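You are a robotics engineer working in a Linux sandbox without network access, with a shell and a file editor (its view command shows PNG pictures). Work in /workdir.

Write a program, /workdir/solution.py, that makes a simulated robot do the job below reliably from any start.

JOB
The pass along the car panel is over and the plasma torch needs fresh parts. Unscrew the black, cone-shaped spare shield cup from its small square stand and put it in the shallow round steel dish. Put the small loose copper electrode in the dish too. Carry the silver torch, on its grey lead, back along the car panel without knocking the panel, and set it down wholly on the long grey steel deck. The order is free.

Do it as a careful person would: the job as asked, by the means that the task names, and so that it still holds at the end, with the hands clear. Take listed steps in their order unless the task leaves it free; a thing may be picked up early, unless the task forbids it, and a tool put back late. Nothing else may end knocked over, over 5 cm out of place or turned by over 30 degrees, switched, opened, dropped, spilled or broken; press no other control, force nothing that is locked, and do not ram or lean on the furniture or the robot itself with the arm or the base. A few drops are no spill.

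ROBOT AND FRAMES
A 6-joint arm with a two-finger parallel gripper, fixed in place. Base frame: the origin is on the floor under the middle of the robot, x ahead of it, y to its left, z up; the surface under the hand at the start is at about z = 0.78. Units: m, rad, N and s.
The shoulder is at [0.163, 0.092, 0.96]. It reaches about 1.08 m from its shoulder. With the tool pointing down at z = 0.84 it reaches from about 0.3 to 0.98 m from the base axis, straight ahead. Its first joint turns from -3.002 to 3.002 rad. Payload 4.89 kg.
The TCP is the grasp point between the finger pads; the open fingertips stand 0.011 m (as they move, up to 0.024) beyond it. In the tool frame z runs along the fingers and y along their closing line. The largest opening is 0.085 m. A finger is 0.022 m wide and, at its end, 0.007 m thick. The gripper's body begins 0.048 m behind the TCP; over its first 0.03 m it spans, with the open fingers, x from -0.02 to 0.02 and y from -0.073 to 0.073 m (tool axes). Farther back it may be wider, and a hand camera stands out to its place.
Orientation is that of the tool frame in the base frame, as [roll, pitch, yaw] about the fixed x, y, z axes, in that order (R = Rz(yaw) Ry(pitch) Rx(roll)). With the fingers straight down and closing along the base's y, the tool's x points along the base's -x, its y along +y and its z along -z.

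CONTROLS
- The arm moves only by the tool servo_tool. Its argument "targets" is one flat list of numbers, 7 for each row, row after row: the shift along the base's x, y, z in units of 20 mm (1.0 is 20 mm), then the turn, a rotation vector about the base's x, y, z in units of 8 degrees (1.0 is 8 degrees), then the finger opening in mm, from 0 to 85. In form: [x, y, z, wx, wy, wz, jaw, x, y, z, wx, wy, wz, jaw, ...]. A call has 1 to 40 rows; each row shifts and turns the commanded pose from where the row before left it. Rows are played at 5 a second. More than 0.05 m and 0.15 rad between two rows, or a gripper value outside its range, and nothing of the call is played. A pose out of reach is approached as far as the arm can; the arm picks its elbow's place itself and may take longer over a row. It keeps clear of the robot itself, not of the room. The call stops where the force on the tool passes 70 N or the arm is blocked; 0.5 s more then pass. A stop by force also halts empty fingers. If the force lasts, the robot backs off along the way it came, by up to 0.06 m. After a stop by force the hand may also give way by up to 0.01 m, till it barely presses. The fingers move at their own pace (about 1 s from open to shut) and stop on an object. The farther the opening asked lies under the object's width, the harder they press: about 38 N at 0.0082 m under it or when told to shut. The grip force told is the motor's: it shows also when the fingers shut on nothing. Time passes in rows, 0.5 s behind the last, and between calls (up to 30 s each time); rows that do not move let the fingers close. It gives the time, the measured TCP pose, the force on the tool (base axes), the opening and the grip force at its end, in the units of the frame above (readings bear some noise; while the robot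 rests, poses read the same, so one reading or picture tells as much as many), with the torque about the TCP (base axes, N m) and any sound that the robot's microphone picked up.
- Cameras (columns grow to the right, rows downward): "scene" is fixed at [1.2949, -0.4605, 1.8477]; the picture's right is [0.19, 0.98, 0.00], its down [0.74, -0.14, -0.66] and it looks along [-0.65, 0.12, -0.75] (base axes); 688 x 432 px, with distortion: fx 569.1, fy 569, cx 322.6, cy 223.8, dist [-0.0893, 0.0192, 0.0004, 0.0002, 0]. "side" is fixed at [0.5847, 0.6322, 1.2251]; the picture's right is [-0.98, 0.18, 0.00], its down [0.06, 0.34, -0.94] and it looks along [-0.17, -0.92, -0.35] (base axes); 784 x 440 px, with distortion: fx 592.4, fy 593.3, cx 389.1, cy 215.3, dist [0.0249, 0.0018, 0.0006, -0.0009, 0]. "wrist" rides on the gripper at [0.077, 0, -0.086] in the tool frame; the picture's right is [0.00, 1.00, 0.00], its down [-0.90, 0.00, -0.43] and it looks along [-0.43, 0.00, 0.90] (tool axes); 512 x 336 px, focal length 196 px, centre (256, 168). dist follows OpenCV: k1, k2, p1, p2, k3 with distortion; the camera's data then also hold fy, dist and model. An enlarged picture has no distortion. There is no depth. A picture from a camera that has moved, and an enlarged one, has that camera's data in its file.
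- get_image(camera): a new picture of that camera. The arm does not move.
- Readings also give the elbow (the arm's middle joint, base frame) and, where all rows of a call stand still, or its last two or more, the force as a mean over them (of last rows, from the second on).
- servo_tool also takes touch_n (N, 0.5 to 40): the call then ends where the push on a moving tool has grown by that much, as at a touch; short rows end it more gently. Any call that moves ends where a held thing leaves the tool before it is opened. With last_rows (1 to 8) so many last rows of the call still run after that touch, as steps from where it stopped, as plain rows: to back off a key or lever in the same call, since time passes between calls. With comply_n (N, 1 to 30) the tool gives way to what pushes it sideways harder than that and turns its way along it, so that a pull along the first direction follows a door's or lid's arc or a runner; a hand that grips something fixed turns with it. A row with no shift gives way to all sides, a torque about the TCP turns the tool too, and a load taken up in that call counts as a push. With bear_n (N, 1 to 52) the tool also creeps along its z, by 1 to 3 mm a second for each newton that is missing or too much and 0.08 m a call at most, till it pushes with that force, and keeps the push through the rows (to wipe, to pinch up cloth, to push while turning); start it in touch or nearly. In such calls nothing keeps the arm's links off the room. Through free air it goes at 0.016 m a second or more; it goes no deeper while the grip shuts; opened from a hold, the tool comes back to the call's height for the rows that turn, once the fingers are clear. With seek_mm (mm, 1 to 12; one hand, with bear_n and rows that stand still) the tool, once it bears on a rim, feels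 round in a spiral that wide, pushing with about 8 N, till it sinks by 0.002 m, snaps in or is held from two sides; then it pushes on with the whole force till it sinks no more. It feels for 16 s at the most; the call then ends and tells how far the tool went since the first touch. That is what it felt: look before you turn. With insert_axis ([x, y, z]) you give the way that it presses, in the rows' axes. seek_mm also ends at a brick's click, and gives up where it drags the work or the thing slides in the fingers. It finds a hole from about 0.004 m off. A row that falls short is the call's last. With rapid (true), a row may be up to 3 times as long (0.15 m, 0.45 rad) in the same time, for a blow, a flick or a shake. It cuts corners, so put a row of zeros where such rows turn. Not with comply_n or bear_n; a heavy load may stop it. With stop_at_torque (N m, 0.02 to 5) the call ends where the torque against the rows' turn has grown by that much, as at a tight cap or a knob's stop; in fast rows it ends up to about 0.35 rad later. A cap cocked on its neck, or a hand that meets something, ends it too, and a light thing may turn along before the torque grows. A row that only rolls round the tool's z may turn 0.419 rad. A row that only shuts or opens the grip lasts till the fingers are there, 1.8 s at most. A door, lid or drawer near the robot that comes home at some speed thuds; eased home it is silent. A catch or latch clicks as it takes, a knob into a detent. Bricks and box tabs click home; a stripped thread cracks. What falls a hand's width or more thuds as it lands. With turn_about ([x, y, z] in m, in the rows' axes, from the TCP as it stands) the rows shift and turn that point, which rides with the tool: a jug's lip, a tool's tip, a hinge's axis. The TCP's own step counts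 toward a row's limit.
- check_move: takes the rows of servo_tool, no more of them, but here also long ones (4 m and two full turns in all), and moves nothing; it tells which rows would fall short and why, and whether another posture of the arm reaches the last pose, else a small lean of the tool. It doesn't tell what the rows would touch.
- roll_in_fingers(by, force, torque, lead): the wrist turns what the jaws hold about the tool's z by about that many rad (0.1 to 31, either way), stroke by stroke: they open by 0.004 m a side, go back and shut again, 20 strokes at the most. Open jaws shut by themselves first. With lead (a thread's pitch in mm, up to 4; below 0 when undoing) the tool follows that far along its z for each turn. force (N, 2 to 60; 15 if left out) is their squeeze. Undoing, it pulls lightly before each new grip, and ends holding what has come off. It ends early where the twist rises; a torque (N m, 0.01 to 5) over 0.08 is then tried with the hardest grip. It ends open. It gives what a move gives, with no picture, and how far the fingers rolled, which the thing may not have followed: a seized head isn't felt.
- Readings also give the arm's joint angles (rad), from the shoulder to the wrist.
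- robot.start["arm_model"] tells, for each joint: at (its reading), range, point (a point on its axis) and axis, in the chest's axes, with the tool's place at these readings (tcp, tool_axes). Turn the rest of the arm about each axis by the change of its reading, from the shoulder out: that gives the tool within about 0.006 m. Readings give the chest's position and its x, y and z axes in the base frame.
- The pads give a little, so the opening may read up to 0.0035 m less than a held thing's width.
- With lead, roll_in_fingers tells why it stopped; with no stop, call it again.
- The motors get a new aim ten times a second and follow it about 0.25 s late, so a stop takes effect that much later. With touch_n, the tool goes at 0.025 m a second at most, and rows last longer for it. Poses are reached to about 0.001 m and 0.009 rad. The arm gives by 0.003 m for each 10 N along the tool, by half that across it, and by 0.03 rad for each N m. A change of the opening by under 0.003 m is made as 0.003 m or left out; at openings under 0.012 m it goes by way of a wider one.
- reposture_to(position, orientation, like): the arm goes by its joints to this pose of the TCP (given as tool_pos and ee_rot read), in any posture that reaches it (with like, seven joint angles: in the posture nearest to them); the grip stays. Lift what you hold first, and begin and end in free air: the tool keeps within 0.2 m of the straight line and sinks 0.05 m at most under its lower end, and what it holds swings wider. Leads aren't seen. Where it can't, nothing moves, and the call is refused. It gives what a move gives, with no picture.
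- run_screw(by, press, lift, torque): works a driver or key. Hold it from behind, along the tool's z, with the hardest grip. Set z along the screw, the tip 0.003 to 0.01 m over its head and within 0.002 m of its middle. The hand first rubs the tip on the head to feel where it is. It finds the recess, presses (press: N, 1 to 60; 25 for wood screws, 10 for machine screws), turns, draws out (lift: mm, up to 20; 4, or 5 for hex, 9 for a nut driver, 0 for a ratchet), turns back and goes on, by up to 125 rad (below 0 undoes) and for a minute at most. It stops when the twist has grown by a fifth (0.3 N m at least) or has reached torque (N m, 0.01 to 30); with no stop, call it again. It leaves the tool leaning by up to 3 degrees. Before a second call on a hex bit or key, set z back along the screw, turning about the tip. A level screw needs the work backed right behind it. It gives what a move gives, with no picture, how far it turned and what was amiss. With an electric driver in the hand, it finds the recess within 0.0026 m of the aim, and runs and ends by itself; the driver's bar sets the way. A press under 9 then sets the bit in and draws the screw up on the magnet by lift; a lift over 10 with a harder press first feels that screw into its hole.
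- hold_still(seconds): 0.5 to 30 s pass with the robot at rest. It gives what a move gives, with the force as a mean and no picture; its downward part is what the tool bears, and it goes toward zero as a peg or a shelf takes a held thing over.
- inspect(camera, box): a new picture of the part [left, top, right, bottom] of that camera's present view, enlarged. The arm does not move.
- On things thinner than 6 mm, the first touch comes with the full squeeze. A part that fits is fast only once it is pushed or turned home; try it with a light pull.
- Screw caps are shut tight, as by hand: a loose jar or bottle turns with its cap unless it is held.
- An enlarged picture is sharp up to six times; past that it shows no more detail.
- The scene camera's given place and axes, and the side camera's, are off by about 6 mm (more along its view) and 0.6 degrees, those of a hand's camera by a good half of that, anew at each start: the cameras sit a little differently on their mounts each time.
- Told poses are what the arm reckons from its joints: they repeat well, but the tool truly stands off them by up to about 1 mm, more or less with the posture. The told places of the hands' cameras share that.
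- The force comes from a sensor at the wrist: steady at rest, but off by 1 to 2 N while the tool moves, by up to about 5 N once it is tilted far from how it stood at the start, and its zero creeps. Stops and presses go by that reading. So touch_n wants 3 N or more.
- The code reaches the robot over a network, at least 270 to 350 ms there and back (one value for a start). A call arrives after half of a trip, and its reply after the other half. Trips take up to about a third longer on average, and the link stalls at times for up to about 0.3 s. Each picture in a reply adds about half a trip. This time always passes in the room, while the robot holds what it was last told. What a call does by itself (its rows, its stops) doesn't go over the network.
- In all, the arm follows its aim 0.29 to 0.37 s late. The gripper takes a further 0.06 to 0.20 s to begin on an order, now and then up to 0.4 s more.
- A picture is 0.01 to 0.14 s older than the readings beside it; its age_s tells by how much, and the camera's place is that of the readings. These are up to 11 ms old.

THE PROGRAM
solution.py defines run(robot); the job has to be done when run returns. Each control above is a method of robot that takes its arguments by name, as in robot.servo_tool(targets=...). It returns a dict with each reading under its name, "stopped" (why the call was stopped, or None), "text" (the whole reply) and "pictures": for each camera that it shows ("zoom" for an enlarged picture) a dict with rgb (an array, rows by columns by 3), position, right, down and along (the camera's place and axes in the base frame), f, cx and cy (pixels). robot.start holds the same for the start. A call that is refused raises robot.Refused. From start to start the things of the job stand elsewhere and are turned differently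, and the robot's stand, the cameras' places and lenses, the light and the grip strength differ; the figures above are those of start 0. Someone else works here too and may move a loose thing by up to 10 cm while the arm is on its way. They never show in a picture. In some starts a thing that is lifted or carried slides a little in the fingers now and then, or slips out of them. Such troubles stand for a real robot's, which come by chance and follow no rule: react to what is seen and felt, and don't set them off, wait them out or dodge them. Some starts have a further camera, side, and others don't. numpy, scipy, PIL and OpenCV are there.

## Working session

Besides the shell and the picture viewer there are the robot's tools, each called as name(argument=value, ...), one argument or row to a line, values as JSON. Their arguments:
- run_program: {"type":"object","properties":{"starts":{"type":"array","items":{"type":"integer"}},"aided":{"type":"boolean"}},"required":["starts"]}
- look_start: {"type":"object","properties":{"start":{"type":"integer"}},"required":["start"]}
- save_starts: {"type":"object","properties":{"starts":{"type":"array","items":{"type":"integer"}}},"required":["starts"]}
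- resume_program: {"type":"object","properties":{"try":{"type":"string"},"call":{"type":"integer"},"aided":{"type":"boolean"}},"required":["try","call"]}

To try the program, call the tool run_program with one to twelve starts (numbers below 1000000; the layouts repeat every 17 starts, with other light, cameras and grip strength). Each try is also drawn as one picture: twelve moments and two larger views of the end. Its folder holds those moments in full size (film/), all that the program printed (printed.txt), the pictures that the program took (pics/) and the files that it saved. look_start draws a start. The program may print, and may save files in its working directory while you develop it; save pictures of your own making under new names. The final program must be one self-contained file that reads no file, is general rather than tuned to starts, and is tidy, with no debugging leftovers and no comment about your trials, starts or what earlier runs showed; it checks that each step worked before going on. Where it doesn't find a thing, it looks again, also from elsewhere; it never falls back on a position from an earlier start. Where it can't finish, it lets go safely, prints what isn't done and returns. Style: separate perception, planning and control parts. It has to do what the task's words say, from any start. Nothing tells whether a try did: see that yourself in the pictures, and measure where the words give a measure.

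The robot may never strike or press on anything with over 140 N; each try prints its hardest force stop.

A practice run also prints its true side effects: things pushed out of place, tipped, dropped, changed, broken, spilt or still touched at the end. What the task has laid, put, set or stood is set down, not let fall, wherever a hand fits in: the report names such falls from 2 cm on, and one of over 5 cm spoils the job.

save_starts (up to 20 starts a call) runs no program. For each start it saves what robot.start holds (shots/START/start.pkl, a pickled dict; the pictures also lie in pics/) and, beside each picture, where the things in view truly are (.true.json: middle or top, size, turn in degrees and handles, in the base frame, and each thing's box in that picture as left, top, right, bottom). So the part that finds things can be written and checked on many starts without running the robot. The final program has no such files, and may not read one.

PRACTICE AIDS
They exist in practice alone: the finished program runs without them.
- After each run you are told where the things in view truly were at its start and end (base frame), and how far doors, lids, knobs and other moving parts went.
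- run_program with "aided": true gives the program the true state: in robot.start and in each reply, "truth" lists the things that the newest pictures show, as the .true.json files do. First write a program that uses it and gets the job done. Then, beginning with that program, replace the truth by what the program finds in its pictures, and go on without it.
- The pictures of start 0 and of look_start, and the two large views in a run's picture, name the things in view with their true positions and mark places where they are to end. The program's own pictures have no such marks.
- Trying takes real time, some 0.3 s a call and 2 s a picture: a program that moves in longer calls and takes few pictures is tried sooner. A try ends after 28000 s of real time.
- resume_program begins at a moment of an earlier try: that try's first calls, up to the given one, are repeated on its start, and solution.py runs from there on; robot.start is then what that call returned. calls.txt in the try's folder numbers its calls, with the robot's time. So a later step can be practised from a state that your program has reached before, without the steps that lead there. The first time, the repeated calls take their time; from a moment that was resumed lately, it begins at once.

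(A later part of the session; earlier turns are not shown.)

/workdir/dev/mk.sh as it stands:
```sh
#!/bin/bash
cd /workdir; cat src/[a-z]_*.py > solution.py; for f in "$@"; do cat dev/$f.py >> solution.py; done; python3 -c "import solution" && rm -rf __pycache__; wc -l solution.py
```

```bash
cd /workdir && for s in 1 5 7 16; do echo == $s; grep -n "left the tool" runs/033_start$s/log.txt | grep -v PRINT | cut -d: -f1 | while read n; do sed -n "1,${n}p" runs/033_start$s/log.txt | grep -v 'find_\|flat_cup\|propped_cup\|pic ' | tail -11 | cut -c1-170; echo --; done; done
```

```text
== 1
 466.9    . 3  (0.260,0.240,0.9204) h-168 [-0.8, -0.1, 0.5] tz 0.02 gap 0.0853 0.0 
 473.4    . 25  (0.261,0.240,0.9204) h12 [-1.1, -0.2, 0.1] tz 0.0 gap 0.0853 0.1 
 473.4   plan_cup_grasp (0.258,0.227,0.8280) h210 0.0s
 484.6    . 27  (0.259,0.227,0.9201) h-150 [-0.6, 0.2, -0.3] tz -0.03 gap 0.0853 0.0 
 484.6 grip_cup
 486.4    . 1  (0.258,0.228,0.9198) h-150 [-0.6, 0.0, -0.2] tz -0.03 gap 0.0725 0.0 
 491.1    . 4 {'touch_n': 6} (0.258,0.227,0.8287) h-150 [-0.6, -0.3, 0.2] tz 0.01 gap 0.0725 0.1 
 492.5    . 2  (0.258,0.227,0.8286) h-150 [-0.6, -0.02, 0.22] tz 0.01 gap 0.0725 0.1 
 495.0    . 3  (0.258,0.226,0.8302) h-150 [-1.51, -0.62, 2.26] tz 0.1 gap 0.0536 42.8 
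 495.0 RESULT ok 2 propped cup (0.252,0.249,0.8070) y-11.0 t131 dish (0.263,0.337,0.8010) y-75.0 t0 stand (0.241,0.185,0.7970) y135.0 t0
 497.3    . 5  (0.258,0.227,0.8636) h-150 [-0.4, -0.1, -0.8] tz -0.02 gap 0.0124 1.5 ['stopped in row 5: the held thing left the tool; the commanded pose is now the measu
--
== 5
 201.4    . 3  (0.350,0.127,0.9203) h178 [0.4, -0.4, -0.4] tz 0.05 gap 0.0851 0.0 
 207.9    . 25  (0.350,0.127,0.9198) h-2 [0.1, 0.1, -0.2] tz 0.04 gap 0.0851 0.1 
 207.9   plan_cup_grasp (0.367,0.130,0.8060) h158 0.0s
 220.1    . 22  (0.366,0.130,0.9192) h159 [-0.5, -0.2, -0.4] tz 0.03 gap 0.0851 0.1 
 220.1 grip_cup
 221.9    . 1  (0.367,0.130,0.9201) h158 [-0.3, 0.0, 0.3] tz 0.02 gap 0.0724 0.0 
 227.4    . 5 {'touch_n': 6} (0.367,0.130,0.8058) h159 [0.0, 0.1, 0.2] tz 0.05 gap 0.0724 0.0 
 228.8    . 2  (0.367,0.130,0.8060) h159 [0.02, -0.03, 0.37] tz 0.06 gap 0.0724 0.0 
 231.6    . 3  (0.367,0.130,0.8061) h159 [0.07, -0.11, 0.53] tz 0.05 gap 0.05 42.4 
 231.6 RESULT ok 0 propped cup (0.349,0.123,0.7970) y76.0 t108 dish (0.198,0.190,0.8010) y135.0 t0 stand (0.309,0.069,0.7970) y136.0 t0
 234.3    . 7  (0.367,0.130,0.8547) h159 [-0.7, 0.6, 2.5] tz 0.02 gap 0.0 34.1 ['stopped in row 6: the held thing left the tool; the commanded pose is now the measured on
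--
== 7
 245.9    . 1  (0.254,0.129,0.9194) h-87 [-1.1, 0.2, 0.1] tz -0.04 gap 0.0724 0.0 
 250.7    . 4 {'touch_n': 6} (0.254,0.129,0.8239) h-87 [-0.5, 0.9, 0.4] tz 0.01 gap 0.0724 0.1 
 252.1    . 2  (0.254,0.129,0.8241) h-87 [-0.48, 0.86, 0.35] tz 0.0 gap 0.0724 0.1 
 255.5    . 3  (0.254,0.129,0.8241) h-87 [-0.49, 0.74, 0.49] tz 0.01 gap 0.05 26.1 
 255.5 RESULT ok 0 flat cup (0.274,0.111,0.7970) y-169.0 t108 dish (0.199,0.324,0.8010) y33.0 t0 stand (0.239,0.037,0.7970) y136.0 t0
 257.5    . 5  (0.254,0.130,0.8609) h-87 [-0.7, 0.5, -1.6] tz -0.04 gap 0.05 26.8 
 259.5    . 5  (0.249,0.169,0.8606) h-83 [-1.0, 0.5, -1.3] tz -0.01 gap 0.05 26.4 
 261.5    . 5  (0.244,0.209,0.8613) h-79 [-1.1, 0.2, -1.2] tz -0.03 gap 0.05 26.2 
 263.5    . 5  (0.239,0.248,0.8615) h-76 [-1.4, -1.4, 0.3] tz -0.02 gap 0.05 26.6 
 264.9    . 1  (0.238,0.258,0.8608) h-75 [-1.0, 0.1, 0.2] tz -0.03 gap 0.044 1.6 
 265.6    . 11  (0.238,0.257,0.8609) h-75 [-1.1, 0.6, 0.3] tz -0.02 gap 0.0036 1.7 ['stopped in row 1: the held thing left the tool; the commanded pose is now the measure
--
 546.6    . 39  (0.183,0.201,0.9200) h-65 [-0.5, 1.1, -0.3] tz -0.03 gap 0.0852 0.0 
 546.6 grip_cup
 548.4    . 1  (0.182,0.202,0.9202) h-65 [-0.8, 0.2, 0.2] tz -0.04 gap 0.0724 0.1 
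 554.0    . 5 {'touch_n': 6} (0.182,0.202,0.8055) h-65 [-0.5, 0.3, 0.3] tz -0.04 gap 0.0724 0.0 
 555.4    . 2  (0.182,0.202,0.8054) h-65 [-0.57, 0.28, 0.3] tz -0.03 gap 0.0724 0.1 
 558.1    . 3  (0.182,0.202,0.8055) h-65 [-0.58, 0.3, 0.35] tz -0.03 gap 0.0496 26.7 
 558.1 RESULT ok 0 flat cup (0.202,0.195,0.7970) y-137.0 t109 dish (0.199,0.326,0.8010) y34.0 t0 stand (0.239,0.037,0.7970) y136.0 t0
 558.1 put_in_dish
 558.1   plan_drop (0.181,0.348,0.8190) h280 0.0s
 562.1    . 15  (0.182,0.202,0.9242) h-65 [-0.7, 0.8, -0.3] tz -0.05 gap 0.0428 1.2 ['heard: thud']
 562.8    . 5  (0.182,0.202,0.9242) h-65 [-0.9, 0.9, -0.4] tz -0.05 gap 0.0028 0.9 ['stopped in row 1: the held thing left the tool; the commanded pose is now the measure
--
== 16
 335.1    . 8  (0.258,0.226,0.9194) h-171 [0.7, 0.7, 0.0] tz 0.02 gap 0.0853 0.1 
 341.6    . 25  (0.258,0.226,0.9203) h9 [0.4, -0.2, -1.1] tz 0.01 gap 0.0853 0.0 
 341.6   plan_cup_grasp (0.254,0.233,0.8060) h-140 0.0s
 353.4    . 29  (0.254,0.234,0.9200) h-139 [0.6, 0.4, -0.8] tz 0.0 gap 0.0853 0.0 
 353.4 grip_cup
 355.1    . 1  (0.254,0.233,0.9203) h-140 [0.2, 0.1, -1.5] tz 0.0 gap 0.0724 0.0 
 360.6    . 5 {'touch_n': 6} (0.254,0.233,0.8048) h-139 [-0.2, 0.0, 0.1] tz 0.01 gap 0.0724 0.2 
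 362.0    . 2  (0.254,0.233,0.8051) h-139 [-0.1, 0.01, -0.01] tz 0.01 gap 0.0724 0.1 
 364.4    . 3  (0.254,0.233,0.8051) h-139 [-0.07, 0.0, 0.04] tz 0.01 gap 0.0493 21.6 
 364.4 RESULT ok 0 flat cup (0.253,0.221,0.7970) y128.0 t109 dish (0.155,0.307,0.8010) y-124.0 t0 stand (0.240,0.107,0.7970) y136.0 t0
 366.7    . 7  (0.253,0.233,0.8618) h-139 [0.3, -0.2, -0.9] tz -0.02 gap 0.0384 0.4 ['stopped in row 7: the held thing left the tool; the commanded pose is now the measur
--
 483.6   plan_cup_grasp (0.235,0.207,0.8105) h120 0.0s
 493.3    . 16  (0.235,0.206,0.9198) h120 [-0.1, 0.6, -0.9] tz -0.02 gap 0.0847 0.0 
 493.3 grip_cup
 495.0    . 1  (0.235,0.207,0.9199) h120 [0.1, -0.3, -0.7] tz -0.02 gap 0.0721 0.0 
 500.4    . 4 {'touch_n': 6} (0.235,0.207,0.8104) h120 [0.1, 0.2, -0.8] tz -0.01 gap 0.0721 0.0 
 501.7    . 2  (0.235,0.207,0.8106) h120 [0.12, 0.13, -0.74] tz 0.0 gap 0.0721 0.1 
 504.2    . 3  (0.235,0.207,0.8106) h120 [0.25, 0.14, -0.64] tz 0.0 gap 0.0493 21.2 
 504.2 RESULT ok 0 flat cup (0.235,0.208,0.8170) y-139.0 t0 dish (0.155,0.307,0.8010) y-124.0 t0 stand (0.240,0.107,0.7970) y136.0 t0
 504.2 put_in_dish
 504.2   plan_drop (0.174,0.301,0.8235) h120 0.0s
 506.0    . 7  (0.235,0.207,0.8485) h120 [-0.8, -0.2, 0.1] tz -0.03 gap 0.0292 12.9 ['stopped in row 5: the held thing left the tool; the commanded pose is now the measur
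--
```

```bash
cd /workdir && dev/mk.sh && awk 'length>120{print FILENAME": "FNR}' solution.py; cp solution.py dev/pure_034.py
```

```text
1724 solution.py
```

run_program(
  starts=[1012,1013,1014,1015,1016,1017,1018,1019,1020,1021,1022,1023],
)

```text
start 1012: the program ran to its end; ended at 330 s after 143 calls; force stops 0; side effects: none; picture: runs/034_start1012/film.png
truly, at the start (base frame, m): left cup stand middle [0.681, -0.144, 0.797], turned 135.0 degrees; spare shield cup middle [0.681, -0.144, 0.84], turned 135.0 degrees; steel parts dish middle [0.688, 0.019, 0.801], turned 135.0 degrees; spare electrode middle [0.879, 0.029, 0.785], turned -160.0 degrees; plasma torch middle [0.298, -0.565, 0.871], turned 133.0 degrees; steel deck top [1.138, -0.431, 0.78], turned 135.0 degrees; tape measure middle [0.628, 0.094, 0.813], turned -145.0 degrees
truly, at the end (base frame, m): left cup stand middle [0.681, -0.143, 0.797], turned 135.0 degrees; spare shield cup middle [0.699, 0.037, 0.831], turned -65.0 degrees; steel parts dish middle [0.688, 0.019, 0.801], turned 135.0 degrees; spare electrode middle [0.671, -0.01, 0.799], turned 148.0 degrees; plasma torch middle [0.84, -0.145, 0.872], turned 123.0 degrees; steel deck top [1.138, -0.431, 0.78], turned 135.0 degrees; tape measure middle [0.628, 0.094, 0.813], turned -145.0 degrees; shield cup middle [0.936, -0.085, 0.81], turned 123.0 degrees
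truly, parts that move: near right strap turns from 0 (shut) to 50 (open) degrees: -0 at the start, -0 to -0 on the way, -0 at the end
Cup and electrode are in the dish, the torch is on the deck.

start 1013: the program ran to its end; ended at 300 s after 133 calls; force stops 0; side effects: none; picture: runs/034_start1013/film.png
truly, at the start (base frame, m): left cup stand middle [0.574, -0.133, 0.797], turned 135.0 degrees; spare shield cup middle [0.574, -0.133, 0.84], turned 135.0 degrees; steel parts dish middle [0.581, 0.03, 0.801], turned 135.0 degrees; spare electrode middle [0.774, 0.048, 0.785], turned 162.0 degrees; plasma torch middle [0.227, -0.636, 0.871], turned 133.0 degrees; steel deck top [1.068, -0.502, 0.78], turned 135.0 degrees; shield cup middle [0.309, -0.558, 0.809], turned 133.0 degrees; near right strap nut middle [0.527, -0.465, 0.812], turned 135.0 degrees; near right strap middle [0.554, -0.466, 0.805], turned to -0.0 degrees (shut 0.0, open 50.0)
truly, at the end (base frame, m): left cup stand middle [0.573, -0.132, 0.797], turned 137.0 degrees; spare shield cup middle [0.596, 0.015, 0.831], turned -156.0 degrees; steel parts dish middle [0.581, 0.03, 0.801], turned 135.0 degrees; spare electrode middle [0.594, 0.073, 0.799], turned 161.0 degrees; plasma torch middle [0.768, -0.223, 0.872], turned 122.0 degrees; steel deck top [1.068, -0.502, 0.78], turned 135.0 degrees; tape measure middle [0.521, 0.104, 0.813], turned -145.0 degrees; shield cup middle [0.865, -0.166, 0.81], turned 122.0 degrees
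truly, parts that move: near right strap turns from 0 (shut) to 50 (open) degrees: -0 at the start, -0 to -0 on the way, -0 at the end
Cup and electrode are in the dish, the torch is on the deck.

start 1014: the program ran to its end; ended at 331 s after 142 calls; force stops 0; side effects: none; picture: runs/034_start1014/film.png
truly, at the start (base frame, m): left cup stand middle [0.747, -0.03, 0.797], turned 135.0 degrees; spare shield cup middle [0.747, -0.03, 0.84], turned 135.0 degrees; steel parts dish middle [0.754, 0.132, 0.801], turned 135.0 degrees; spare electrode middle [0.873, -0.203, 0.785], turned -98.0 degrees; plasma torch middle [0.333, -0.6, 0.871], turned 133.0 degrees; tape measure middle [0.694, 0.207, 0.813], turned -145.0 degrees
truly, at the end (base frame, m): left cup stand middle [0.748, -0.031, 0.797], turned 136.0 degrees; spare shield cup middle [0.743, 0.148, 0.831], turned -4.0 degrees; steel parts dish middle [0.754, 0.132, 0.801], turned 135.0 degrees; spare electrode middle [0.795, 0.127, 0.799], turned -97.0 degrees; plasma torch middle [0.868, -0.184, 0.872], turned 122.0 degrees; tape measure middle [0.694, 0.207, 0.813], turned -145.0 degrees; shield cup middle [0.964, -0.125, 0.81], turned 122.0 degrees
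truly, parts that move: near right strap turns from 0 (shut) to 50 (open) degrees: -0 at the start, -0 to -0 on the way, -0 at the end
Cup and electrode are in the dish, the torch is on the deck.

start 1015: the program ran to its end; ended at 335 s after 135 calls; force stops 0; side effects: none; picture: runs/034_start1015/film.png
truly, at the start (base frame, m): left cup stand middle [0.646, -0.179, 0.797], turned 135.0 degrees; spare shield cup middle [0.646, -0.179, 0.84], turned 135.0 degrees; steel parts dish middle [0.653, -0.016, 0.801], turned 135.0 degrees; spare electrode middle [0.782, -0.03, 0.785], turned 95.0 degrees; plasma torch middle [0.298, -0.636, 0.871], turned 133.0 degrees; steel deck top [1.138, -0.502, 0.78], turned 135.0 degrees; shield cup middle [0.379, -0.558, 0.809], turned 133.0 degrees; near right strap nut middle [0.598, -0.465, 0.812], turned 135.0 degrees; near right strap middle [0.625, -0.466, 0.805], turned to -0.0 degrees (shut 0.0, open 50.0)
truly, at the end (base frame, m): left cup stand middle [0.646, -0.178, 0.797], turned 135.0 degrees; spare shield cup middle [0.633, -0.019, 0.831], turned 70.0 degrees; steel parts dish middle [0.653, -0.016, 0.801], turned 135.0 degrees; spare electrode middle [0.687, -0.014, 0.799], turned 94.0 degrees; plasma torch middle [0.835, -0.22, 0.872], turned 123.0 degrees; steel deck top [1.138, -0.502, 0.78], turned 135.0 degrees; tape measure middle [0.592, 0.058, 0.813], turned -145.0 degrees; shield cup middle [0.931, -0.161, 0.81], turned 123.0 degrees
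truly, parts that move: near right strap turns from 0 (shut) to 50 (open) degrees: -0 at the start, -0 to -0 on the way, -0 at the end
Cup and electrode are in the dish, the torch is on the deck.

start 1016: the program ran to its end; ended at 320 s after 136 calls; force stops 0; side effects: none; picture: runs/034_start1016/film.png
truly, at the start (base frame, m): left cup stand middle [0.58, -0.184, 0.797], turned 135.0 degrees; spare shield cup middle [0.58, -0.184, 0.84], turned 135.0 degrees; steel parts dish middle [0.641, -0.02, 0.801], turned 51.0 degrees; spare electrode middle [0.82, -0.109, 0.785], turned 118.0 degrees; plasma torch middle [0.227, -0.636, 0.871], turned 133.0 degrees; steel deck top [1.068, -0.502, 0.78], turned 135.0 degrees; tape measure middle [0.527, 0.053, 0.813], turned -145.0 degrees; near right strap nut middle [0.527, -0.465, 0.812], turned 135.0 degrees; near right strap middle [0.554, -0.466, 0.805], turned to -0.0 degrees (shut 0.0, open 50.0)
truly, at the end (base frame, m): left cup stand middle [0.58, -0.183, 0.797], turned 135.0 degrees; spare shield cup middle [0.628, -0.022, 0.831], turned 72.0 degrees; steel parts dish middle [0.641, -0.02, 0.801], turned 51.0 degrees; spare electrode middle [0.672, 0.001, 0.799], turned 119.0 degrees; plasma torch middle [0.754, -0.219, 0.872], turned 125.0 degrees; steel deck top [1.068, -0.502, 0.78], turned 135.0 degrees; tape measure middle [0.527, 0.053, 0.813], turned -145.0 degrees; shield cup middle [0.848, -0.156, 0.81], turned 125.0 degrees
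truly, parts that move: near right strap turns from 0 (shut) to 50 (open) degrees: -0 at the start, -0 to -0 on the way, -0 at the end
Cup and electrode are in the dish, the torch is on the deck.

start 1017: the program ran to its end; ended at 325 s after 136 calls; force stops 0; side effects: none; picture: runs/034_start1017/film.png
truly, at the start (base frame, m): left cup stand middle [0.71, 0.003, 0.797], turned 135.0 degrees; spare shield cup middle [0.71, 0.003, 0.84], turned 135.0 degrees; steel parts dish middle [0.757, 0.149, 0.801], turned -138.0 degrees; spare electrode middle [0.935, 0.025, 0.785], turned -11.0 degrees; plasma torch middle [0.298, -0.565, 0.871], turned 133.0 degrees; steel deck top [1.138, -0.431, 0.78], turned 135.0 degrees; near right strap nut middle [0.598, -0.394, 0.812], turned 135.0 degrees; near right strap middle [0.625, -0.395, 0.805], turned to -0.0 degrees (shut 0.0, open 50.0)
truly, at the end (base frame, m): left cup stand middle [0.71, 0.003, 0.797], turned 135.0 degrees; spare shield cup middle [0.759, 0.135, 0.831], turned 131.0 degrees; steel parts dish middle [0.757, 0.149, 0.801], turned -138.0 degrees; spare electrode middle [0.756, 0.18, 0.799], turned -13.0 degrees; plasma torch middle [0.829, -0.149, 0.872], turned 123.0 degrees; steel deck top [1.138, -0.431, 0.78], turned 135.0 degrees; tape measure middle [0.657, 0.24, 0.813], turned -145.0 degrees; shield cup middle [0.924, -0.089, 0.81], turned 123.0 degrees
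truly, parts that move: near right strap turns from 0 (shut) to 50 (open) degrees: -0 at the start, -0 to -0 on the way, -0 at the end
Cup and electrode are in the dish, the torch is on the deck.

start 1018: the program ran to its end; ended at 313 s after 136 calls; force stops 0; side effects: none; picture: runs/034_start1018/film.png
truly, at the start (base frame, m): left cup stand middle [0.689, -0.152, 0.797], turned 135.0 degrees; spare shield cup middle [0.689, -0.152, 0.84], turned 135.0 degrees; steel parts dish middle [0.697, 0.011, 0.801], turned 135.0 degrees; spare electrode middle [0.842, -0.028, 0.785], turned -104.0 degrees; plasma torch middle [0.333, -0.6, 0.871], turned 133.0 degrees; steel deck top [1.174, -0.467, 0.78], turned 135.0 degrees; near right strap nut middle [0.633, -0.429, 0.812], turned 135.0 degrees; near right strap middle [0.66, -0.43, 0.805], turned to -0.0 degrees (shut 0.0, open 50.0); shield cup middle [0.415, -0.523, 0.809], turned 133.0 degrees
truly, at the end (base frame, m): left cup stand middle [0.69, -0.151, 0.797], turned 136.0 degrees; spare shield cup middle [0.678, 0.025, 0.831], turned 9.0 degrees; steel parts dish middle [0.697, 0.011, 0.801], turned 135.0 degrees; spare electrode middle [0.733, 0.009, 0.799], turned -102.0 degrees; plasma torch middle [0.874, -0.181, 0.872], turned 123.0 degrees; steel deck top [1.174, -0.467, 0.78], turned 135.0 degrees; tape measure middle [0.636, 0.085, 0.813], turned -145.0 degrees; shield cup middle [0.97, -0.121, 0.81], turned 123.0 degrees
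truly, parts that move: near right strap turns from 0 (shut) to 50 (open) degrees: -0 at the start, -0 to -0 on the way, -0 at the end
Cup and electrode are in the dish, the torch is on the deck.

start 1019: the program ran to its end; ended at 310 s after 135 calls; force stops 0; side effects: none; picture: runs/034_start1019/film.png
truly, at the start (base frame, m): left cup stand middle [0.648, -0.129, 0.797], turned 135.0 degrees; spare shield cup middle [0.648, -0.129, 0.84], turned 135.0 degrees; steel parts dish middle [0.73, 0.071, 0.801], turned -124.0 degrees; spare electrode middle [0.608, 0.02, 0.785], turned 82.0 degrees; plasma torch middle [0.298, -0.636, 0.871], turned 133.0 degrees; tape measure middle [0.595, 0.108, 0.813], turned -145.0 degrees
truly, at the end (base frame, m): left cup stand middle [0.649, -0.13, 0.797], turned 136.0 degrees; spare shield cup middle [0.714, 0.077, 0.831], turned 23.0 degrees; steel parts dish middle [0.73, 0.071, 0.801], turned -124.0 degrees; spare electrode middle [0.766, 0.069, 0.799], turned 83.0 degrees; plasma torch middle [0.832, -0.222, 0.872], turned 123.0 degrees; steel deck top [1.138, -0.502, 0.78], turned 135.0 degrees; tape measure middle [0.595, 0.108, 0.813], turned -145.0 degrees; shield cup middle [0.928, -0.163, 0.81], turned 123.0 degrees
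truly, parts that move: near right strap turns from 0 (shut) to 50 (open) degrees: -0 at the start, -0 to -0 on the way, -0 at the end
Cup and electrode are in the dish, the torch is on the deck.

start 1020: the program ran to its end; ended at 329 s after 146 calls; force stops 0; side effects: none; picture: runs/034_start1020/film.png
truly, at the start (base frame, m): left cup stand middle [0.624, -0.083, 0.797], turned 135.0 degrees; spare shield cup middle [0.624, -0.083, 0.84], turned 135.0 degrees; steel parts dish middle [0.481, 0.054, 0.801], turned -135.0 degrees; spare electrode middle [0.789, -0.247, 0.785], turned -92.0 degrees; plasma torch middle [0.227, -0.636, 0.871], turned 133.0 degrees; tape measure middle [0.571, 0.154, 0.813], turned -145.0 degrees
truly, at the end (base frame, m): left cup stand middle [0.624, -0.083, 0.797], turned 135.0 degrees; spare shield cup middle [0.46, 0.059, 0.831], turned 23.0 degrees; steel parts dish middle [0.481, 0.054, 0.801], turned -135.0 degrees; spare electrode middle [0.508, 0.044, 0.799], turned -120.0 degrees; plasma torch middle [0.757, -0.215, 0.872], turned 123.0 degrees; tape measure middle [0.571, 0.154, 0.813], turned -145.0 degrees
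truly, parts that move: near right strap turns from 0 (shut) to 50 (open) degrees: -0 at the start, -0 to -0 on the way, -0 at the end
Cup and electrode are in the dish, the torch is on the deck.

start 1021: the program ran to its end; ended at 317 s after 133 calls; force stops 0; side effects: none; picture: runs/034_start1021/film.png
truly, at the start (base frame, m): left cup stand middle [0.668, -0.039, 0.797], turned 135.0 degrees; spare shield cup middle [0.668, -0.039, 0.84], turned 135.0 degrees; steel parts dish middle [0.766, 0.053, 0.801], turned -49.0 degrees; spare electrode middle [0.83, -0.194, 0.785], turned -134.0 degrees; plasma torch middle [0.262, -0.6, 0.871], turned 133.0 degrees; steel deck top [1.103, -0.467, 0.78], turned 135.0 degrees; tape measure middle [0.615, 0.198, 0.813], turned -145.0 degrees
truly, at the end (base frame, m): left cup stand middle [0.668, -0.039, 0.797], turned 135.0 degrees; spare shield cup middle [0.758, 0.069, 0.831], turned -4.0 degrees; steel parts dish middle [0.766, 0.053, 0.801], turned -49.0 degrees; spare electrode middle [0.792, 0.033, 0.799], turned -133.0 degrees; plasma torch middle [0.796, -0.184, 0.872], turned 123.0 degrees; steel deck top [1.103, -0.467, 0.78], turned 135.0 degrees; shield cup middle [0.892, -0.124, 0.81], turned 123.0 degrees; tape measure middle [0.615, 0.198, 0.813], turned -145.0 degrees
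truly, parts that move: near right strap turns from 0 (shut) to 50 (open) degrees: -0 at the start, -0 to -0 on the way, -0 at the end
Cup and electrode are in the dish, the torch is on the deck.

start 1022: the program ran to its end; ended at 306 s after 135 calls; force stops 0; side effects: none; picture: runs/034_start1022/film.png
truly, at the start (base frame, m): left cup stand middle [0.608, -0.212, 0.797], turned 135.0 degrees; spare shield cup middle [0.608, -0.212, 0.84], turned 135.0 degrees; steel parts dish middle [0.74, -0.008, 0.801], turned 44.0 degrees; spare electrode middle [0.841, -0.084, 0.785], turned -169.0 degrees; plasma torch middle [0.227, -0.636, 0.871], turned 133.0 degrees; steel deck top [1.068, -0.502, 0.78], turned 135.0 degrees; near right strap nut middle [0.527, -0.465, 0.812], turned 135.0 degrees; near right strap middle [0.554, -0.466, 0.805], turned to -0.0 degrees (shut 0.0, open 50.0); shield cup middle [0.309, -0.558, 0.809], turned 133.0 degrees
truly, at the end (base frame, m): left cup stand middle [0.608, -0.212, 0.797], turned 135.0 degrees; spare shield cup middle [0.736, 0.006, 0.831], turned -5.0 degrees; steel parts dish middle [0.74, -0.008, 0.801], turned 44.0 degrees; spare electrode middle [0.758, -0.036, 0.799], turned -147.0 degrees; plasma torch middle [0.757, -0.22, 0.872], turned 123.0 degrees; steel deck top [1.068, -0.502, 0.78], turned 135.0 degrees; shield cup middle [0.852, -0.16, 0.81], turned 123.0 degrees; tape measure middle [0.555, 0.025, 0.813], turned -145.0 degrees
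truly, parts that move: near right strap turns from 0 (shut) to 50 (open) degrees: -0 at the start, -0 to -0 on the way, -0 at the end
Cup and electrode are in the dish, the torch is on the deck.

start 1023: the program ran to its end; ended at 328 s after 146 calls; force stops 0; side effects: none; picture: runs/034_start1023/film.png
truly, at the start (base frame, m): left cup stand middle [0.607, -0.1, 0.797], turned 135.0 degrees; spare shield cup middle [0.607, -0.1, 0.84], turned 135.0 degrees; steel parts dish middle [0.798, 0.037, 0.801], turned -40.0 degrees; spare electrode middle [0.772, -0.241, 0.785], turned -31.0 degrees; plasma torch middle [0.262, -0.6, 0.871], turned 133.0 degrees; steel deck top [1.103, -0.467, 0.78], turned 135.0 degrees; near right strap nut middle [0.562, -0.429, 0.812], turned 135.0 degrees; near right strap middle [0.589, -0.43, 0.805], turned to -0.0 degrees (shut 0.0, open 50.0)
truly, at the end (base frame, m): left cup stand middle [0.607, -0.1, 0.797], turned 135.0 degrees; spare shield cup middle [0.792, 0.023, 0.831], turned 113.0 degrees; steel parts dish middle [0.798, 0.037, 0.801], turned -40.0 degrees; spare electrode middle [0.813, 0.067, 0.799], turned -26.0 degrees; plasma torch middle [0.793, -0.184, 0.872], turned 123.0 degrees; steel deck top [1.103, -0.467, 0.78], turned 135.0 degrees; shield cup middle [0.889, -0.125, 0.81], turned 123.0 degrees; tape measure middle [0.554, 0.137, 0.813], turned -145.0 degrees
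truly, parts that move: near right strap turns from 0 (shut) to 50 (open) degrees: -0 at the start, -0 to -0 on the way, -0 at the end; near left strap turns from 0 (shut) to 50 (open) degrees: 0 at the start, 0 to 0 on the way, 0 at the end
Cup and electrode are in the dish, the torch is on the deck.
```

View /workdir/runs/034_start1020/film.png

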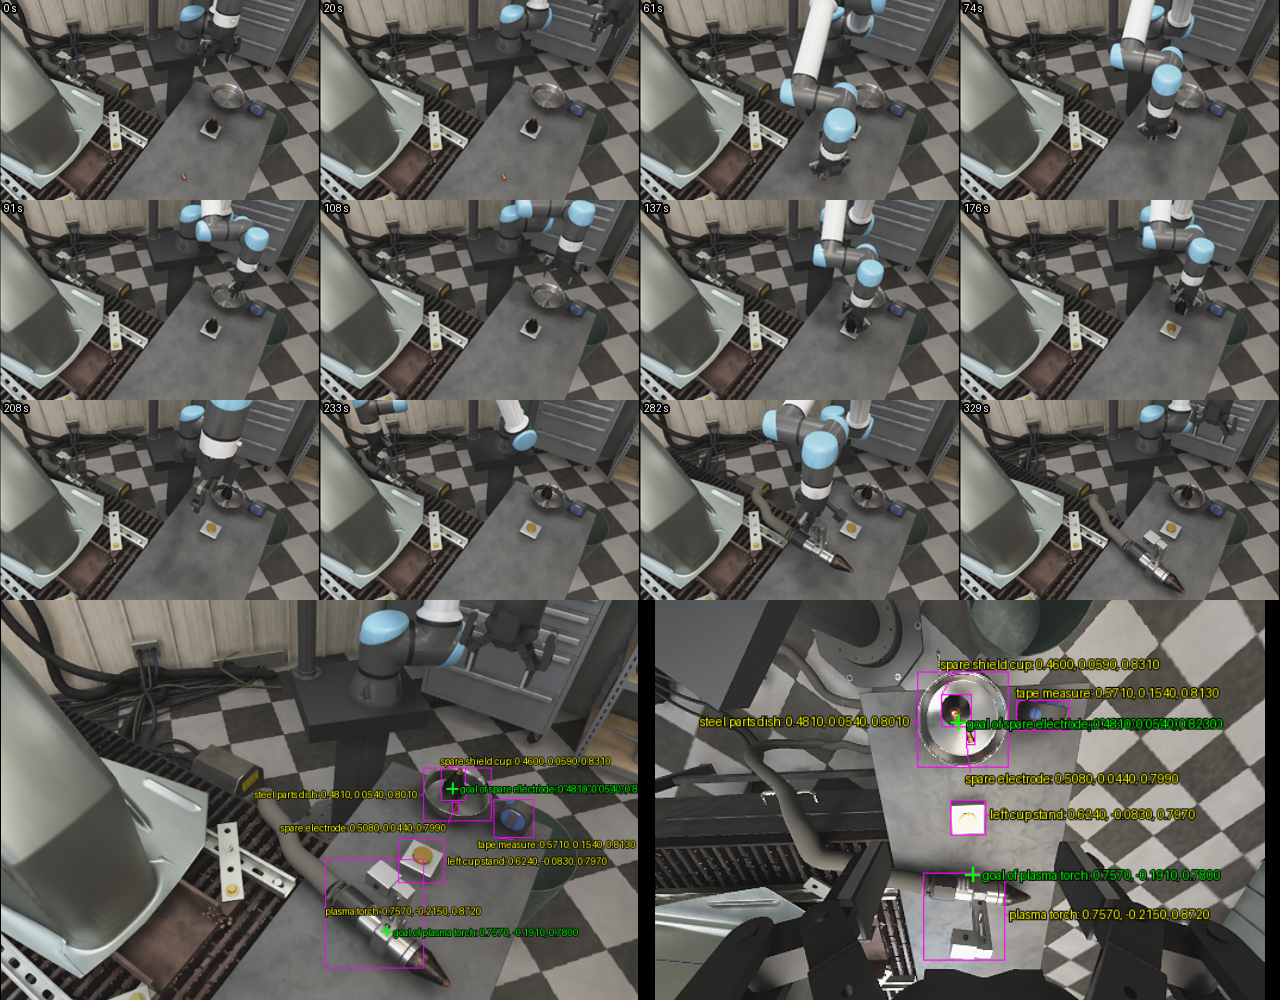

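```bash
cd /workdir && cat src/b_view.py src/c_deck.py src/d_outline.py
```

```text
# ---------------------------------------------------------------------------------------------
# Perception: pictures
# ---------------------------------------------------------------------------------------------
def sample(image, pixels):
    """The image's values at a two-dimensional array of pixels."""
    pixels = pixels.astype(np.float32)
    return cv2.remap(image, pixels[..., 0], pixels[..., 1], cv2.INTER_LINEAR, borderMode=cv2.BORDER_REPLICATE)


class Grid:
    """A level raster about a centre; its columns run along `angle`, its rows a quarter turn on."""

    def __init__(self, centre, half, step, angle=0.0):
        self.centre, self.step, self.angle = at_height(centre, 0.0), step, angle
        self.axes = np.array([direction(angle), direction(angle + np.pi / 2)])
        self.middle = np.round(np.broadcast_to(half, 2) / step).astype(int)
        self.xs, self.ys = (np.arange(-n, n + 1) * step for n in self.middle)
        self.shape = (len(self.ys), len(self.xs))

    def points(self, z):
        return self.centre + self.xs[None, :, None] * self.axes[0] + self.ys[:, None, None] * self.axes[1] + z * UP

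    def point(self, column, row, z=0.0):
        return self.centre + (np.array([column, row]) - self.middle) * self.step @ self.axes + z * UP

    def cells(self, points):
        """Column and row, with fractions, of points in the base frame."""
        return (np.asarray(points) - self.centre) @ self.axes.T / self.step + self.middle


class View:
    """One picture with its camera.

    `hand` gives the downward slopes of the view from which on the hand hides it, at the sides and in
    the middle, and the sideways slope at which that middle ends.
    """

    def __init__(self, picture, hand=None):
        self.position = np.array(picture["position"], float)
        self.axes = np.array([picture["right"], picture["down"], picture["along"]], float)
        self.focal = np.array([picture["f"], picture.get("fy", picture["f"])], float)
        self.centre = np.array([picture["cx"], picture["cy"]], float) - 0.5
        self.dist = np.array(picture.get("dist", np.zeros(5)), float)
        self.hand = hand
        rgb = np.asarray(picture["rgb"], np.float32)
        self.size = np.array(rgb.shape[1::-1])
        self.rgb = cv2.GaussianBlur(rgb * self._white_balance(rgb), (0, 0), 0.7)
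        self.grey = self.rgb.mean(2)
        self.light = np.log(self.grey + 12)
        self._plans = {}

    @staticmethod
    def _white_balance(rgb):
        pixels = rgb[::3, ::3].reshape(-1, 3)
        pixels = pixels[(pixels.min(1) > 45) & (pixels.max(1) < 235)]
        if len(pixels) < 50:
            return np.ones(3, np.float32)
        return 1 / np.median(pixels / pixels.mean(1, keepdims=True), axis=0)

    def project(self, points):
        """Pixels of these points, and whether each is in the picture and not behind the hand."""
        local = (np.asarray(points, float) - self.position) @ self.axes.T
        depth = np.maximum(local[..., 2], 1e-3)
        x, y = local[..., 0] / depth, local[..., 1] / depth
        r2 = x * x + y * y
        seen = (local[..., 2] > 0.02) & (r2 < 3.0)
        if self.dist.any():
            k1, k2, p1, p2, k3 = self.dist
            seen &= r2 < 1.2
            gain = 1 + r2 * (k1 + r2 * (k2 + r2 * k3))
            x, y = x * gain + 2 * p1 * x * y + p2 * (r2 + 2 * x * x), y * gain + p1 * (r2 + 2 * y * y) + 2 * p2 * x * y
        pixels = np.clip(np.stack([x, y], -1) * self.focal + self.centre, -1e4, 1e4)
        return pixels, seen & self.shows(pixels)

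    def shows(self, pixels):
        inside = np.all((pixels >= 1) & (pixels <= self.size - 2), -1)
        if self.hand is None:
            return inside
        sides, middle, width = self.hand
        slopes = (pixels - self.centre) / self.focal
        return inside & (slopes[..., 1] < np.where(np.abs(slopes[..., 0]) < width, middle, sides))

    def on_level(self, pixels, z):
        """Where the rays through these pixels meet the level z."""
        matrix = np.array([[self.focal[0], 0, self.centre[0]], [0, self.focal[1], self.centre[1]], [0, 0, 1]])
        slopes = cv2.undistortPoints(np.asarray(pixels, float).reshape(-1, 1, 2), matrix, self.dist)[:, 0]
        rays = slopes @ self.axes[:2] + self.axes[2]
        return self.position + rays * (z - self.position[2]) / np.minimum(rays[:, 2:], -1e-3)

    def pixel_size(self, point):
        return float(np.linalg.norm(point - self.position) / self.focal[0])

    def plan(self, image, grid, z):
        """An image of this view as seen from straight above on the level z, and where it is known."""
        pixels, seen = self.project(grid.points(z))
        shrink = grid.step / self.pixel_size(at_height(grid.centre, z))
        if shrink > 1.3:
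            image = cv2.GaussianBlur(image, (0, 0), 0.4 * shrink)
        return sample(image, pixels), seen

    def slopes(self, grid, z):
        """Change of log brightness per cell of the plan, as complex numbers, and where it is known."""
        key = (grid, z)
        if key not in self._plans:
            light, seen = self.plan(self.light, grid, z)
            light = cv2.GaussianBlur(light, (0, 0), 0.7)
            slope = cv2.Sobel(light, cv2.CV_32F, 1, 0) / 8 + 1j * cv2.Sobel(light, cv2.CV_32F, 0, 1) / 8
            seen = cv2.erode(seen.astype(np.uint8), np.ones((3, 3), np.uint8)).astype(bool)
            self._plans[key] = (slope * seen, seen)
        return self._plans[key]

    @cached_property
    def copper(self):
        """0 to 1 for each pixel: orange, but not the yellow of brass."""
        red, green, blue = (self.rgb[..., i] for i in range(3))
        warmth = (red - blue) / (red + blue + 25)
        redness = (red - green) / np.maximum(red - blue, 1)
        bright = np.clip((red - 0.45 * np.median(self.grey)) / 15, 0, 1)
        return np.clip((warmth - 0.10) / 0.10, 0, 1) * np.clip((redness - 0.30) / 0.15, 0, 1) * bright


# ---------------------------------------------------------------------------------------------
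# Perception: the deck
# ---------------------------------------------------------------------------------------------
@dataclass
class Deck:
    """The deck's top. `end` is the middle of the end by the robot; `angle` runs from there along it."""
    end: np.ndarray
    angle: float

    @property
    def along(self):
        return direction(self.angle)

    @property
    def across(self):
        return direction(self.angle + np.pi / 2)

    def point(self, along, across, z=DECK_Z):
        return at_height(self.end + along * self.along + across * self.across, z)

    def margin(self, points):
        """How far inside the deck's edges these points are."""
        offset = np.asarray(points) - self.end
        along, across = offset @ self.along, offset @ self.across
        return np.minimum(np.minimum(along, DECK_LENGTH - along), DECK_WIDTH / 2 - np.abs(across))


def plain_grey(views, grid):
    """From -1 to 1 for each cell at deck height: how plain and grey the views find it (0: unseen)."""
    total, count = np.zeros(grid.shape), np.zeros(grid.shape)
    for view in views:
        slope, seen = view.slopes(grid, DECK_Z)
        colour, _ = view.plan(view.rgb, grid, DECK_Z)
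        rough = cv2.blur((np.abs(slope) > 0.045).astype(np.float32), (7, 7))
        tint = cv2.blur(np.ptp(colour, axis=2) / (colour.mean(2) + 20), (5, 5))
        total += seen * np.where((rough < 0.08) & (tint < 0.13), 1.0, -1.5)
        count += seen
    return np.clip(total / np.maximum(count, 1), -1, 1).astype(np.float32)


def level_edges(views, grid):
    """Edges at deck height as complex numbers up to 1: positive across the grid's x, negative along it."""
    slopes, seen = zip(*(view.slopes(grid, DECK_Z) for view in views))
    return sum(slope ** 2 / (np.abs(slope) ** 2 + 0.025 ** 2) for slope in slopes) / np.maximum(sum(seen), 1)


def find_deck(views):
    """The plain grey strip between two long straight edges that are the deck's width apart, or None."""
    grid = Grid([0.55, 0.0], 0.9, 0.006)
    plain, edges = (np.pad(plan[1:-1, 1:-1], 1) for plan in (plain_grey(views, grid), level_edges(views, grid)))
    half, length = round(DECK_WIDTH / 2 / grid.step), round(0.7 / grid.step)
    best, deck = 0.25, None
    for angle in np.radians(np.arange(180)):
        turned = Grid(grid.centre, 0.9, grid.step, angle)
        cells = grid.cells(turned.points(0.0))
        inside = cv2.blur(sample(plain, cells), (length, 2 * half - 5))
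        parallel = np.maximum(-(edges * np.exp(-2j * angle)).real - 0.7 * np.abs(edges), 0) / 0.3
        lines = cv2.blur(sample(parallel.astype(np.float32), cells), (length, 1))
        lines = cv2.dilate(lines - cv2.blur(lines, (1, 15)), np.ones((3, 1)))
        scores = (inside > 0.1) * (np.minimum(np.roll(lines, half, 0), np.roll(lines, -half, 0)) + 0.2 * inside)
        if scores.max() > best:
            middle = turned.point(*np.unravel_index(scores.argmax(), scores.shape)[::-1])
            outward = bearing(middle) + wrap(angle - bearing(middle), np.pi)
            best, deck = scores.max(), Deck(middle - 0.5 * direction(outward), outward)
    return deck and fit_deck_edges(views, deck)


def fit_deck_edges(views, deck):
    """The deck, shifted and turned onto the long edges and the end that the views show."""
    fits = []
    for angle in deck.angle + np.radians(np.arange(-3, 3.1, 0.5)):
        grid = Grid(deck.point(0.3, 0), (0.6, DECK_WIDTH / 2 + 0.04), 0.003, angle)
        edges, width = level_edges(views, grid).real, round(DECK_WIDTH / grid.step)
        rows = np.convolve(-edges[:, np.abs(grid.xs - 0.1) < 0.37].mean(1), [1, 2, 1], "same")
        pairs = rows[:-width] + rows[width:]
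        row = int(pairs.argmax())
        column = int(edges[row + 3:row + width - 2, grid.xs < -0.05].mean(0).argmax())
        fits.append((pairs[row], Deck(grid.point(column, row + width / 2), angle)))
    return max(fits, key=lambda fit: fit[0])[1]


def stands_out(view, grid, on_deck):
    """Where a view differs from the deck's smooth shading, and where it shows the deck's level."""
    light, seen = view.plan(view.light, grid, DECK_Z)
    colour, _ = view.plan(view.rgb, grid, DECK_Z)
    seen &= on_deck
    x, y = np.meshgrid(grid.xs, grid.ys)
    terms = np.stack([x ** i * y ** j for i in range(4) for j in range(4 - i)], -1)
    rest = light - np.median(light[seen]) if seen.any() else light
    for limit in (0.5, 0.35, 0.25):
        plain = seen & (np.abs(rest) < limit)
        rest = light - terms @ np.linalg.lstsq(terms[plain], light[plain], rcond=None)[0]
    return (np.abs(rest) > 0.25) | (np.ptp(colour, axis=2) > 0.3 * (colour.mean(2) + 20)), seen


def find_clutter(views, deck, known):
    """Discs (x, y, radius, top) over whatever stands on the deck apart from the known discs."""
    grid = Grid(deck.point(DECK_LENGTH / 2, 0), (DECK_LENGTH / 2, DECK_WIDTH / 2), 0.005, deck.angle)
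    points = grid.points(DECK_Z)
    on_deck = deck.margin(points) > 0.012
    odd, count = np.zeros(grid.shape), np.zeros(grid.shape)
    for view in views:
        differs, seen = stands_out(view, grid, on_deck)
        odd, count = odd + (differs & seen), count + seen
    taken = odd > 0.6 * count
    for x, y, radius in known:
        taken &= np.hypot(points[..., 0] - x, points[..., 1] - y) > radius
    taken = cv2.morphologyEx(taken.astype(np.uint8), cv2.MORPH_CLOSE, np.ones((3, 3), np.uint8))
    _, labels, stats, _ = cv2.connectedComponentsWithStats(taken)
    taken &= stats[labels, cv2.CC_STAT_AREA] >= 10
    bulky = cv2.dilate(cv2.erode(taken, np.ones((5, 5), np.uint8)), np.ones((9, 9), np.uint8))
    sizes = np.where(bulky[taken > 0, None], [0.01, DECK_Z + 0.07], [0.003, DECK_Z + 0.02])
    return np.column_stack([points[taken > 0, :2], sizes])


# ---------------------------------------------------------------------------------------------
# Perception: things known by their level outlines (dish, stand, torch)
# ---------------------------------------------------------------------------------------------
COPPER, STEP, EDGE = 0, 1, 2


@dataclass
class Outline:
    """Points at the height z in a thing's own frame, with normals, as complex numbers.

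    `kind` is what shows there: an EDGE, a STEP to brighter along the normal, or COPPER.
    """
    points: np.ndarray
    normals: np.ndarray
    z: float
    kind: int

    @classmethod
    def circle(cls, radius, z):
        normals = np.exp(1j * np.arange(0, 2 * np.pi, 0.002 / radius))
        return cls(radius * normals, normals, z, EDGE)

    @classmethod
    def mirrored(cls, lines, z, kind):
        """Lines through corners (x, y), brighter on their right, and their mirror images about the x axis."""
        pairs = [(complex(*a), complex(*b)) for corners in lines for a, b in zip(corners, corners[1:])]
        points = [np.linspace(a, b, max(2, int(abs(b - a) / 0.002))) for a, b in pairs]
        normals = np.concatenate([np.full(len(p), -1j * (b - a) / abs(b - a)) for p, (a, b) in zip(points, pairs)])
        points = np.concatenate(points)
        return cls(np.append(points, points.conj()), np.append(normals, normals.conj()), z, kind)

    def evidence(self, view, grid):
        slope, known = view.slopes(grid, self.z)
        if self.kind == COPPER:
            return known * cv2.dilate(view.plan(view.copper, grid, self.z)[0], np.ones((3, 3))) + 0j, known
        return (slope / np.hypot(np.abs(slope), 0.04)) ** self.kind, known

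    def kernels(self, step, turn):
        """The outline drawn in cells: the evidence it expects, and its bare weight."""
        cells = self.points * np.exp(1j * turn) / step
        half = int(np.abs(cells).max()) + 2
        x, y = cells.real + half, cells.imag + half
        expected, bare = np.zeros((2 * half + 1,) * 2, complex), np.zeros((2 * half + 1,) * 2)
        for column, row in itertools.product((x.astype(int), x.astype(int) + 1), (y.astype(int), y.astype(int) + 1)):
            share = (1 - np.abs(x - column)) * (1 - np.abs(y - row)) / len(cells)
            np.add.at(expected, (row, column), share * (self.normals * np.exp(1j * turn)) ** self.kind)
            np.add.at(bare, (row, column), share)
        return expected, bare


@dataclass
class Sighting:
    centre: np.ndarray
    angle: float
    score: float


def correlate(image, kernel):
    return cv2.filter2D(image.astype(np.float32), -1, kernel.astype(np.float32), borderType=cv2.BORDER_CONSTANT)


def outline_scores(views, outline, grid, angles):
    """For each angle and cell: how well the views bear the outline out, up to 1."""
    evidence, seen = (sum(maps) for maps in zip(*(outline.evidence(view, grid) for view in views)))
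    scores = []
    for angle in angles:
        expected, bare = outline.kernels(grid.step, angle - grid.angle)
        agreement = correlate(evidence.real, expected.real) + correlate(evidence.imag, expected.imag)
        scores.append(agreement / np.maximum(correlate(seen, bare), 0.3 + 0.4 * len(views)))
    return np.array(scores)


def match(views, outlines, near, reach, angles=(0.0,), step=0.003, allowed=None):
    """The best place and angle for the outlines within `reach` of `near`."""
    size = max(np.abs(outline.points).max() for outline in outlines)
    grid = Grid(near, reach + size + 3 * step, step)
    inside = np.hypot(*np.meshgrid(grid.xs, grid.ys)) <= reach
    if allowed:
        inside &= allowed(grid.points(DECK_Z))
    scores = sum(outline_scores(views, outline, grid, angles) for outline in outlines) / len(outlines)
    scores = np.where(inside, scores, -1)
    index, row, column = np.unravel_index(scores.argmax(), scores.shape)
    return Sighting(grid.point(column, row), float(angles[index]), float(scores.max()))


def box_corners(rear, front, width):
    return [(rear, 0), (rear, width / 2), (front, width / 2), (front, 0)]


def handle_outlines(z):
    """The bright tops of the torch's grip block and of its post."""
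    rear, front = -BLOCK_LENGTH / 2, BLOCK_LENGTH / 2
    block = box_corners(rear, front, BLOCK_WIDTH)[:3] + [(front, POST_WIDTH / 2)]
    post = box_corners(front, front + POST_LENGTH, POST_WIDTH)[1:]
    return [Outline.mirrored([block], z, STEP), Outline.mirrored([post], z, STEP)]


DISH_OUTLINES = [Outline.circle(DISH_RIM_R, DISH_RIM_Z), Outline.circle(DISH_FLOOR_R, DISH_FLOOR_Z)]
STAND_OUTLINES = [Outline.mirrored([box_corners(-STAND_SIDE / 2, STAND_SIDE / 2, STAND_SIDE)], STAND_TOP_Z, EDGE)]
BARREL_OUTLINES = [
    Outline.mirrored([[(SILVER_REAR, BARREL_R), (SILVER_FRONT, BARREL_R)]], BARREL_Z, STEP),
    Outline.mirrored([[(SILVER_REAR, 0), (SILVER_REAR, 0.017)], [(SILVER_FRONT, 0.017), (SILVER_FRONT, 0)]],
                     BARREL_Z + 0.015, STEP),
    Outline.mirrored([[(TORCH_NOSE - 0.007, 0.002), (TORCH_NOSE, 0.002)]], BARREL_Z, COPPER)]


def find_dish(views, deck, near, reach):
    rough = match(views, DISH_OUTLINES, near, reach, allowed=lambda points: deck.margin(points) > 0)
    if rough.score < 0.38:
        return None
    return match(views, DISH_OUTLINES, rough.centre, 0.005, step=0.0015)


def find_stand(views, near, reach):
    rough = match(views, STAND_OUTLINES, near, reach, np.radians(np.arange(0, 90, 6)))
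    if rough.score < 0.45:
        return None
    return match(views, STAND_OUTLINES, rough.centre, 0.005, rough.angle + np.radians(np.arange(-4, 5, 2)), 0.0015)


def find_torch(views, near, reach):
    """The upright torch: the middle of its grip block, and the way its nose points."""
    outlines = handle_outlines(BLOCK_TOP_Z) + BARREL_OUTLINES
    rough = match(views, outlines, near, reach, np.radians(np.arange(0, 360, 4)), 0.004)
    if rough.score < 0.42:
        return None
    return match(views, outlines, rough.centre, 0.008, rough.angle + np.radians(np.arange(-4, 4.1, 1)), 0.002)


def find_block(view, near, angle, heights):
    """The top of the torch's grip block close to `near`, at that one of the heights at which it fits best."""
    fits = []
    for z in heights:
        fit = match([view], handle_outlines(z), near, 0.018, angle + np.radians([-4, 0, 4]), 0.001)
        fits.append(Sighting(at_height(fit.centre, z), fit.angle, fit.score))
    return max((fit for fit in fits if fit.score > 0.55), key=lambda fit: fit.score, default=None)
```

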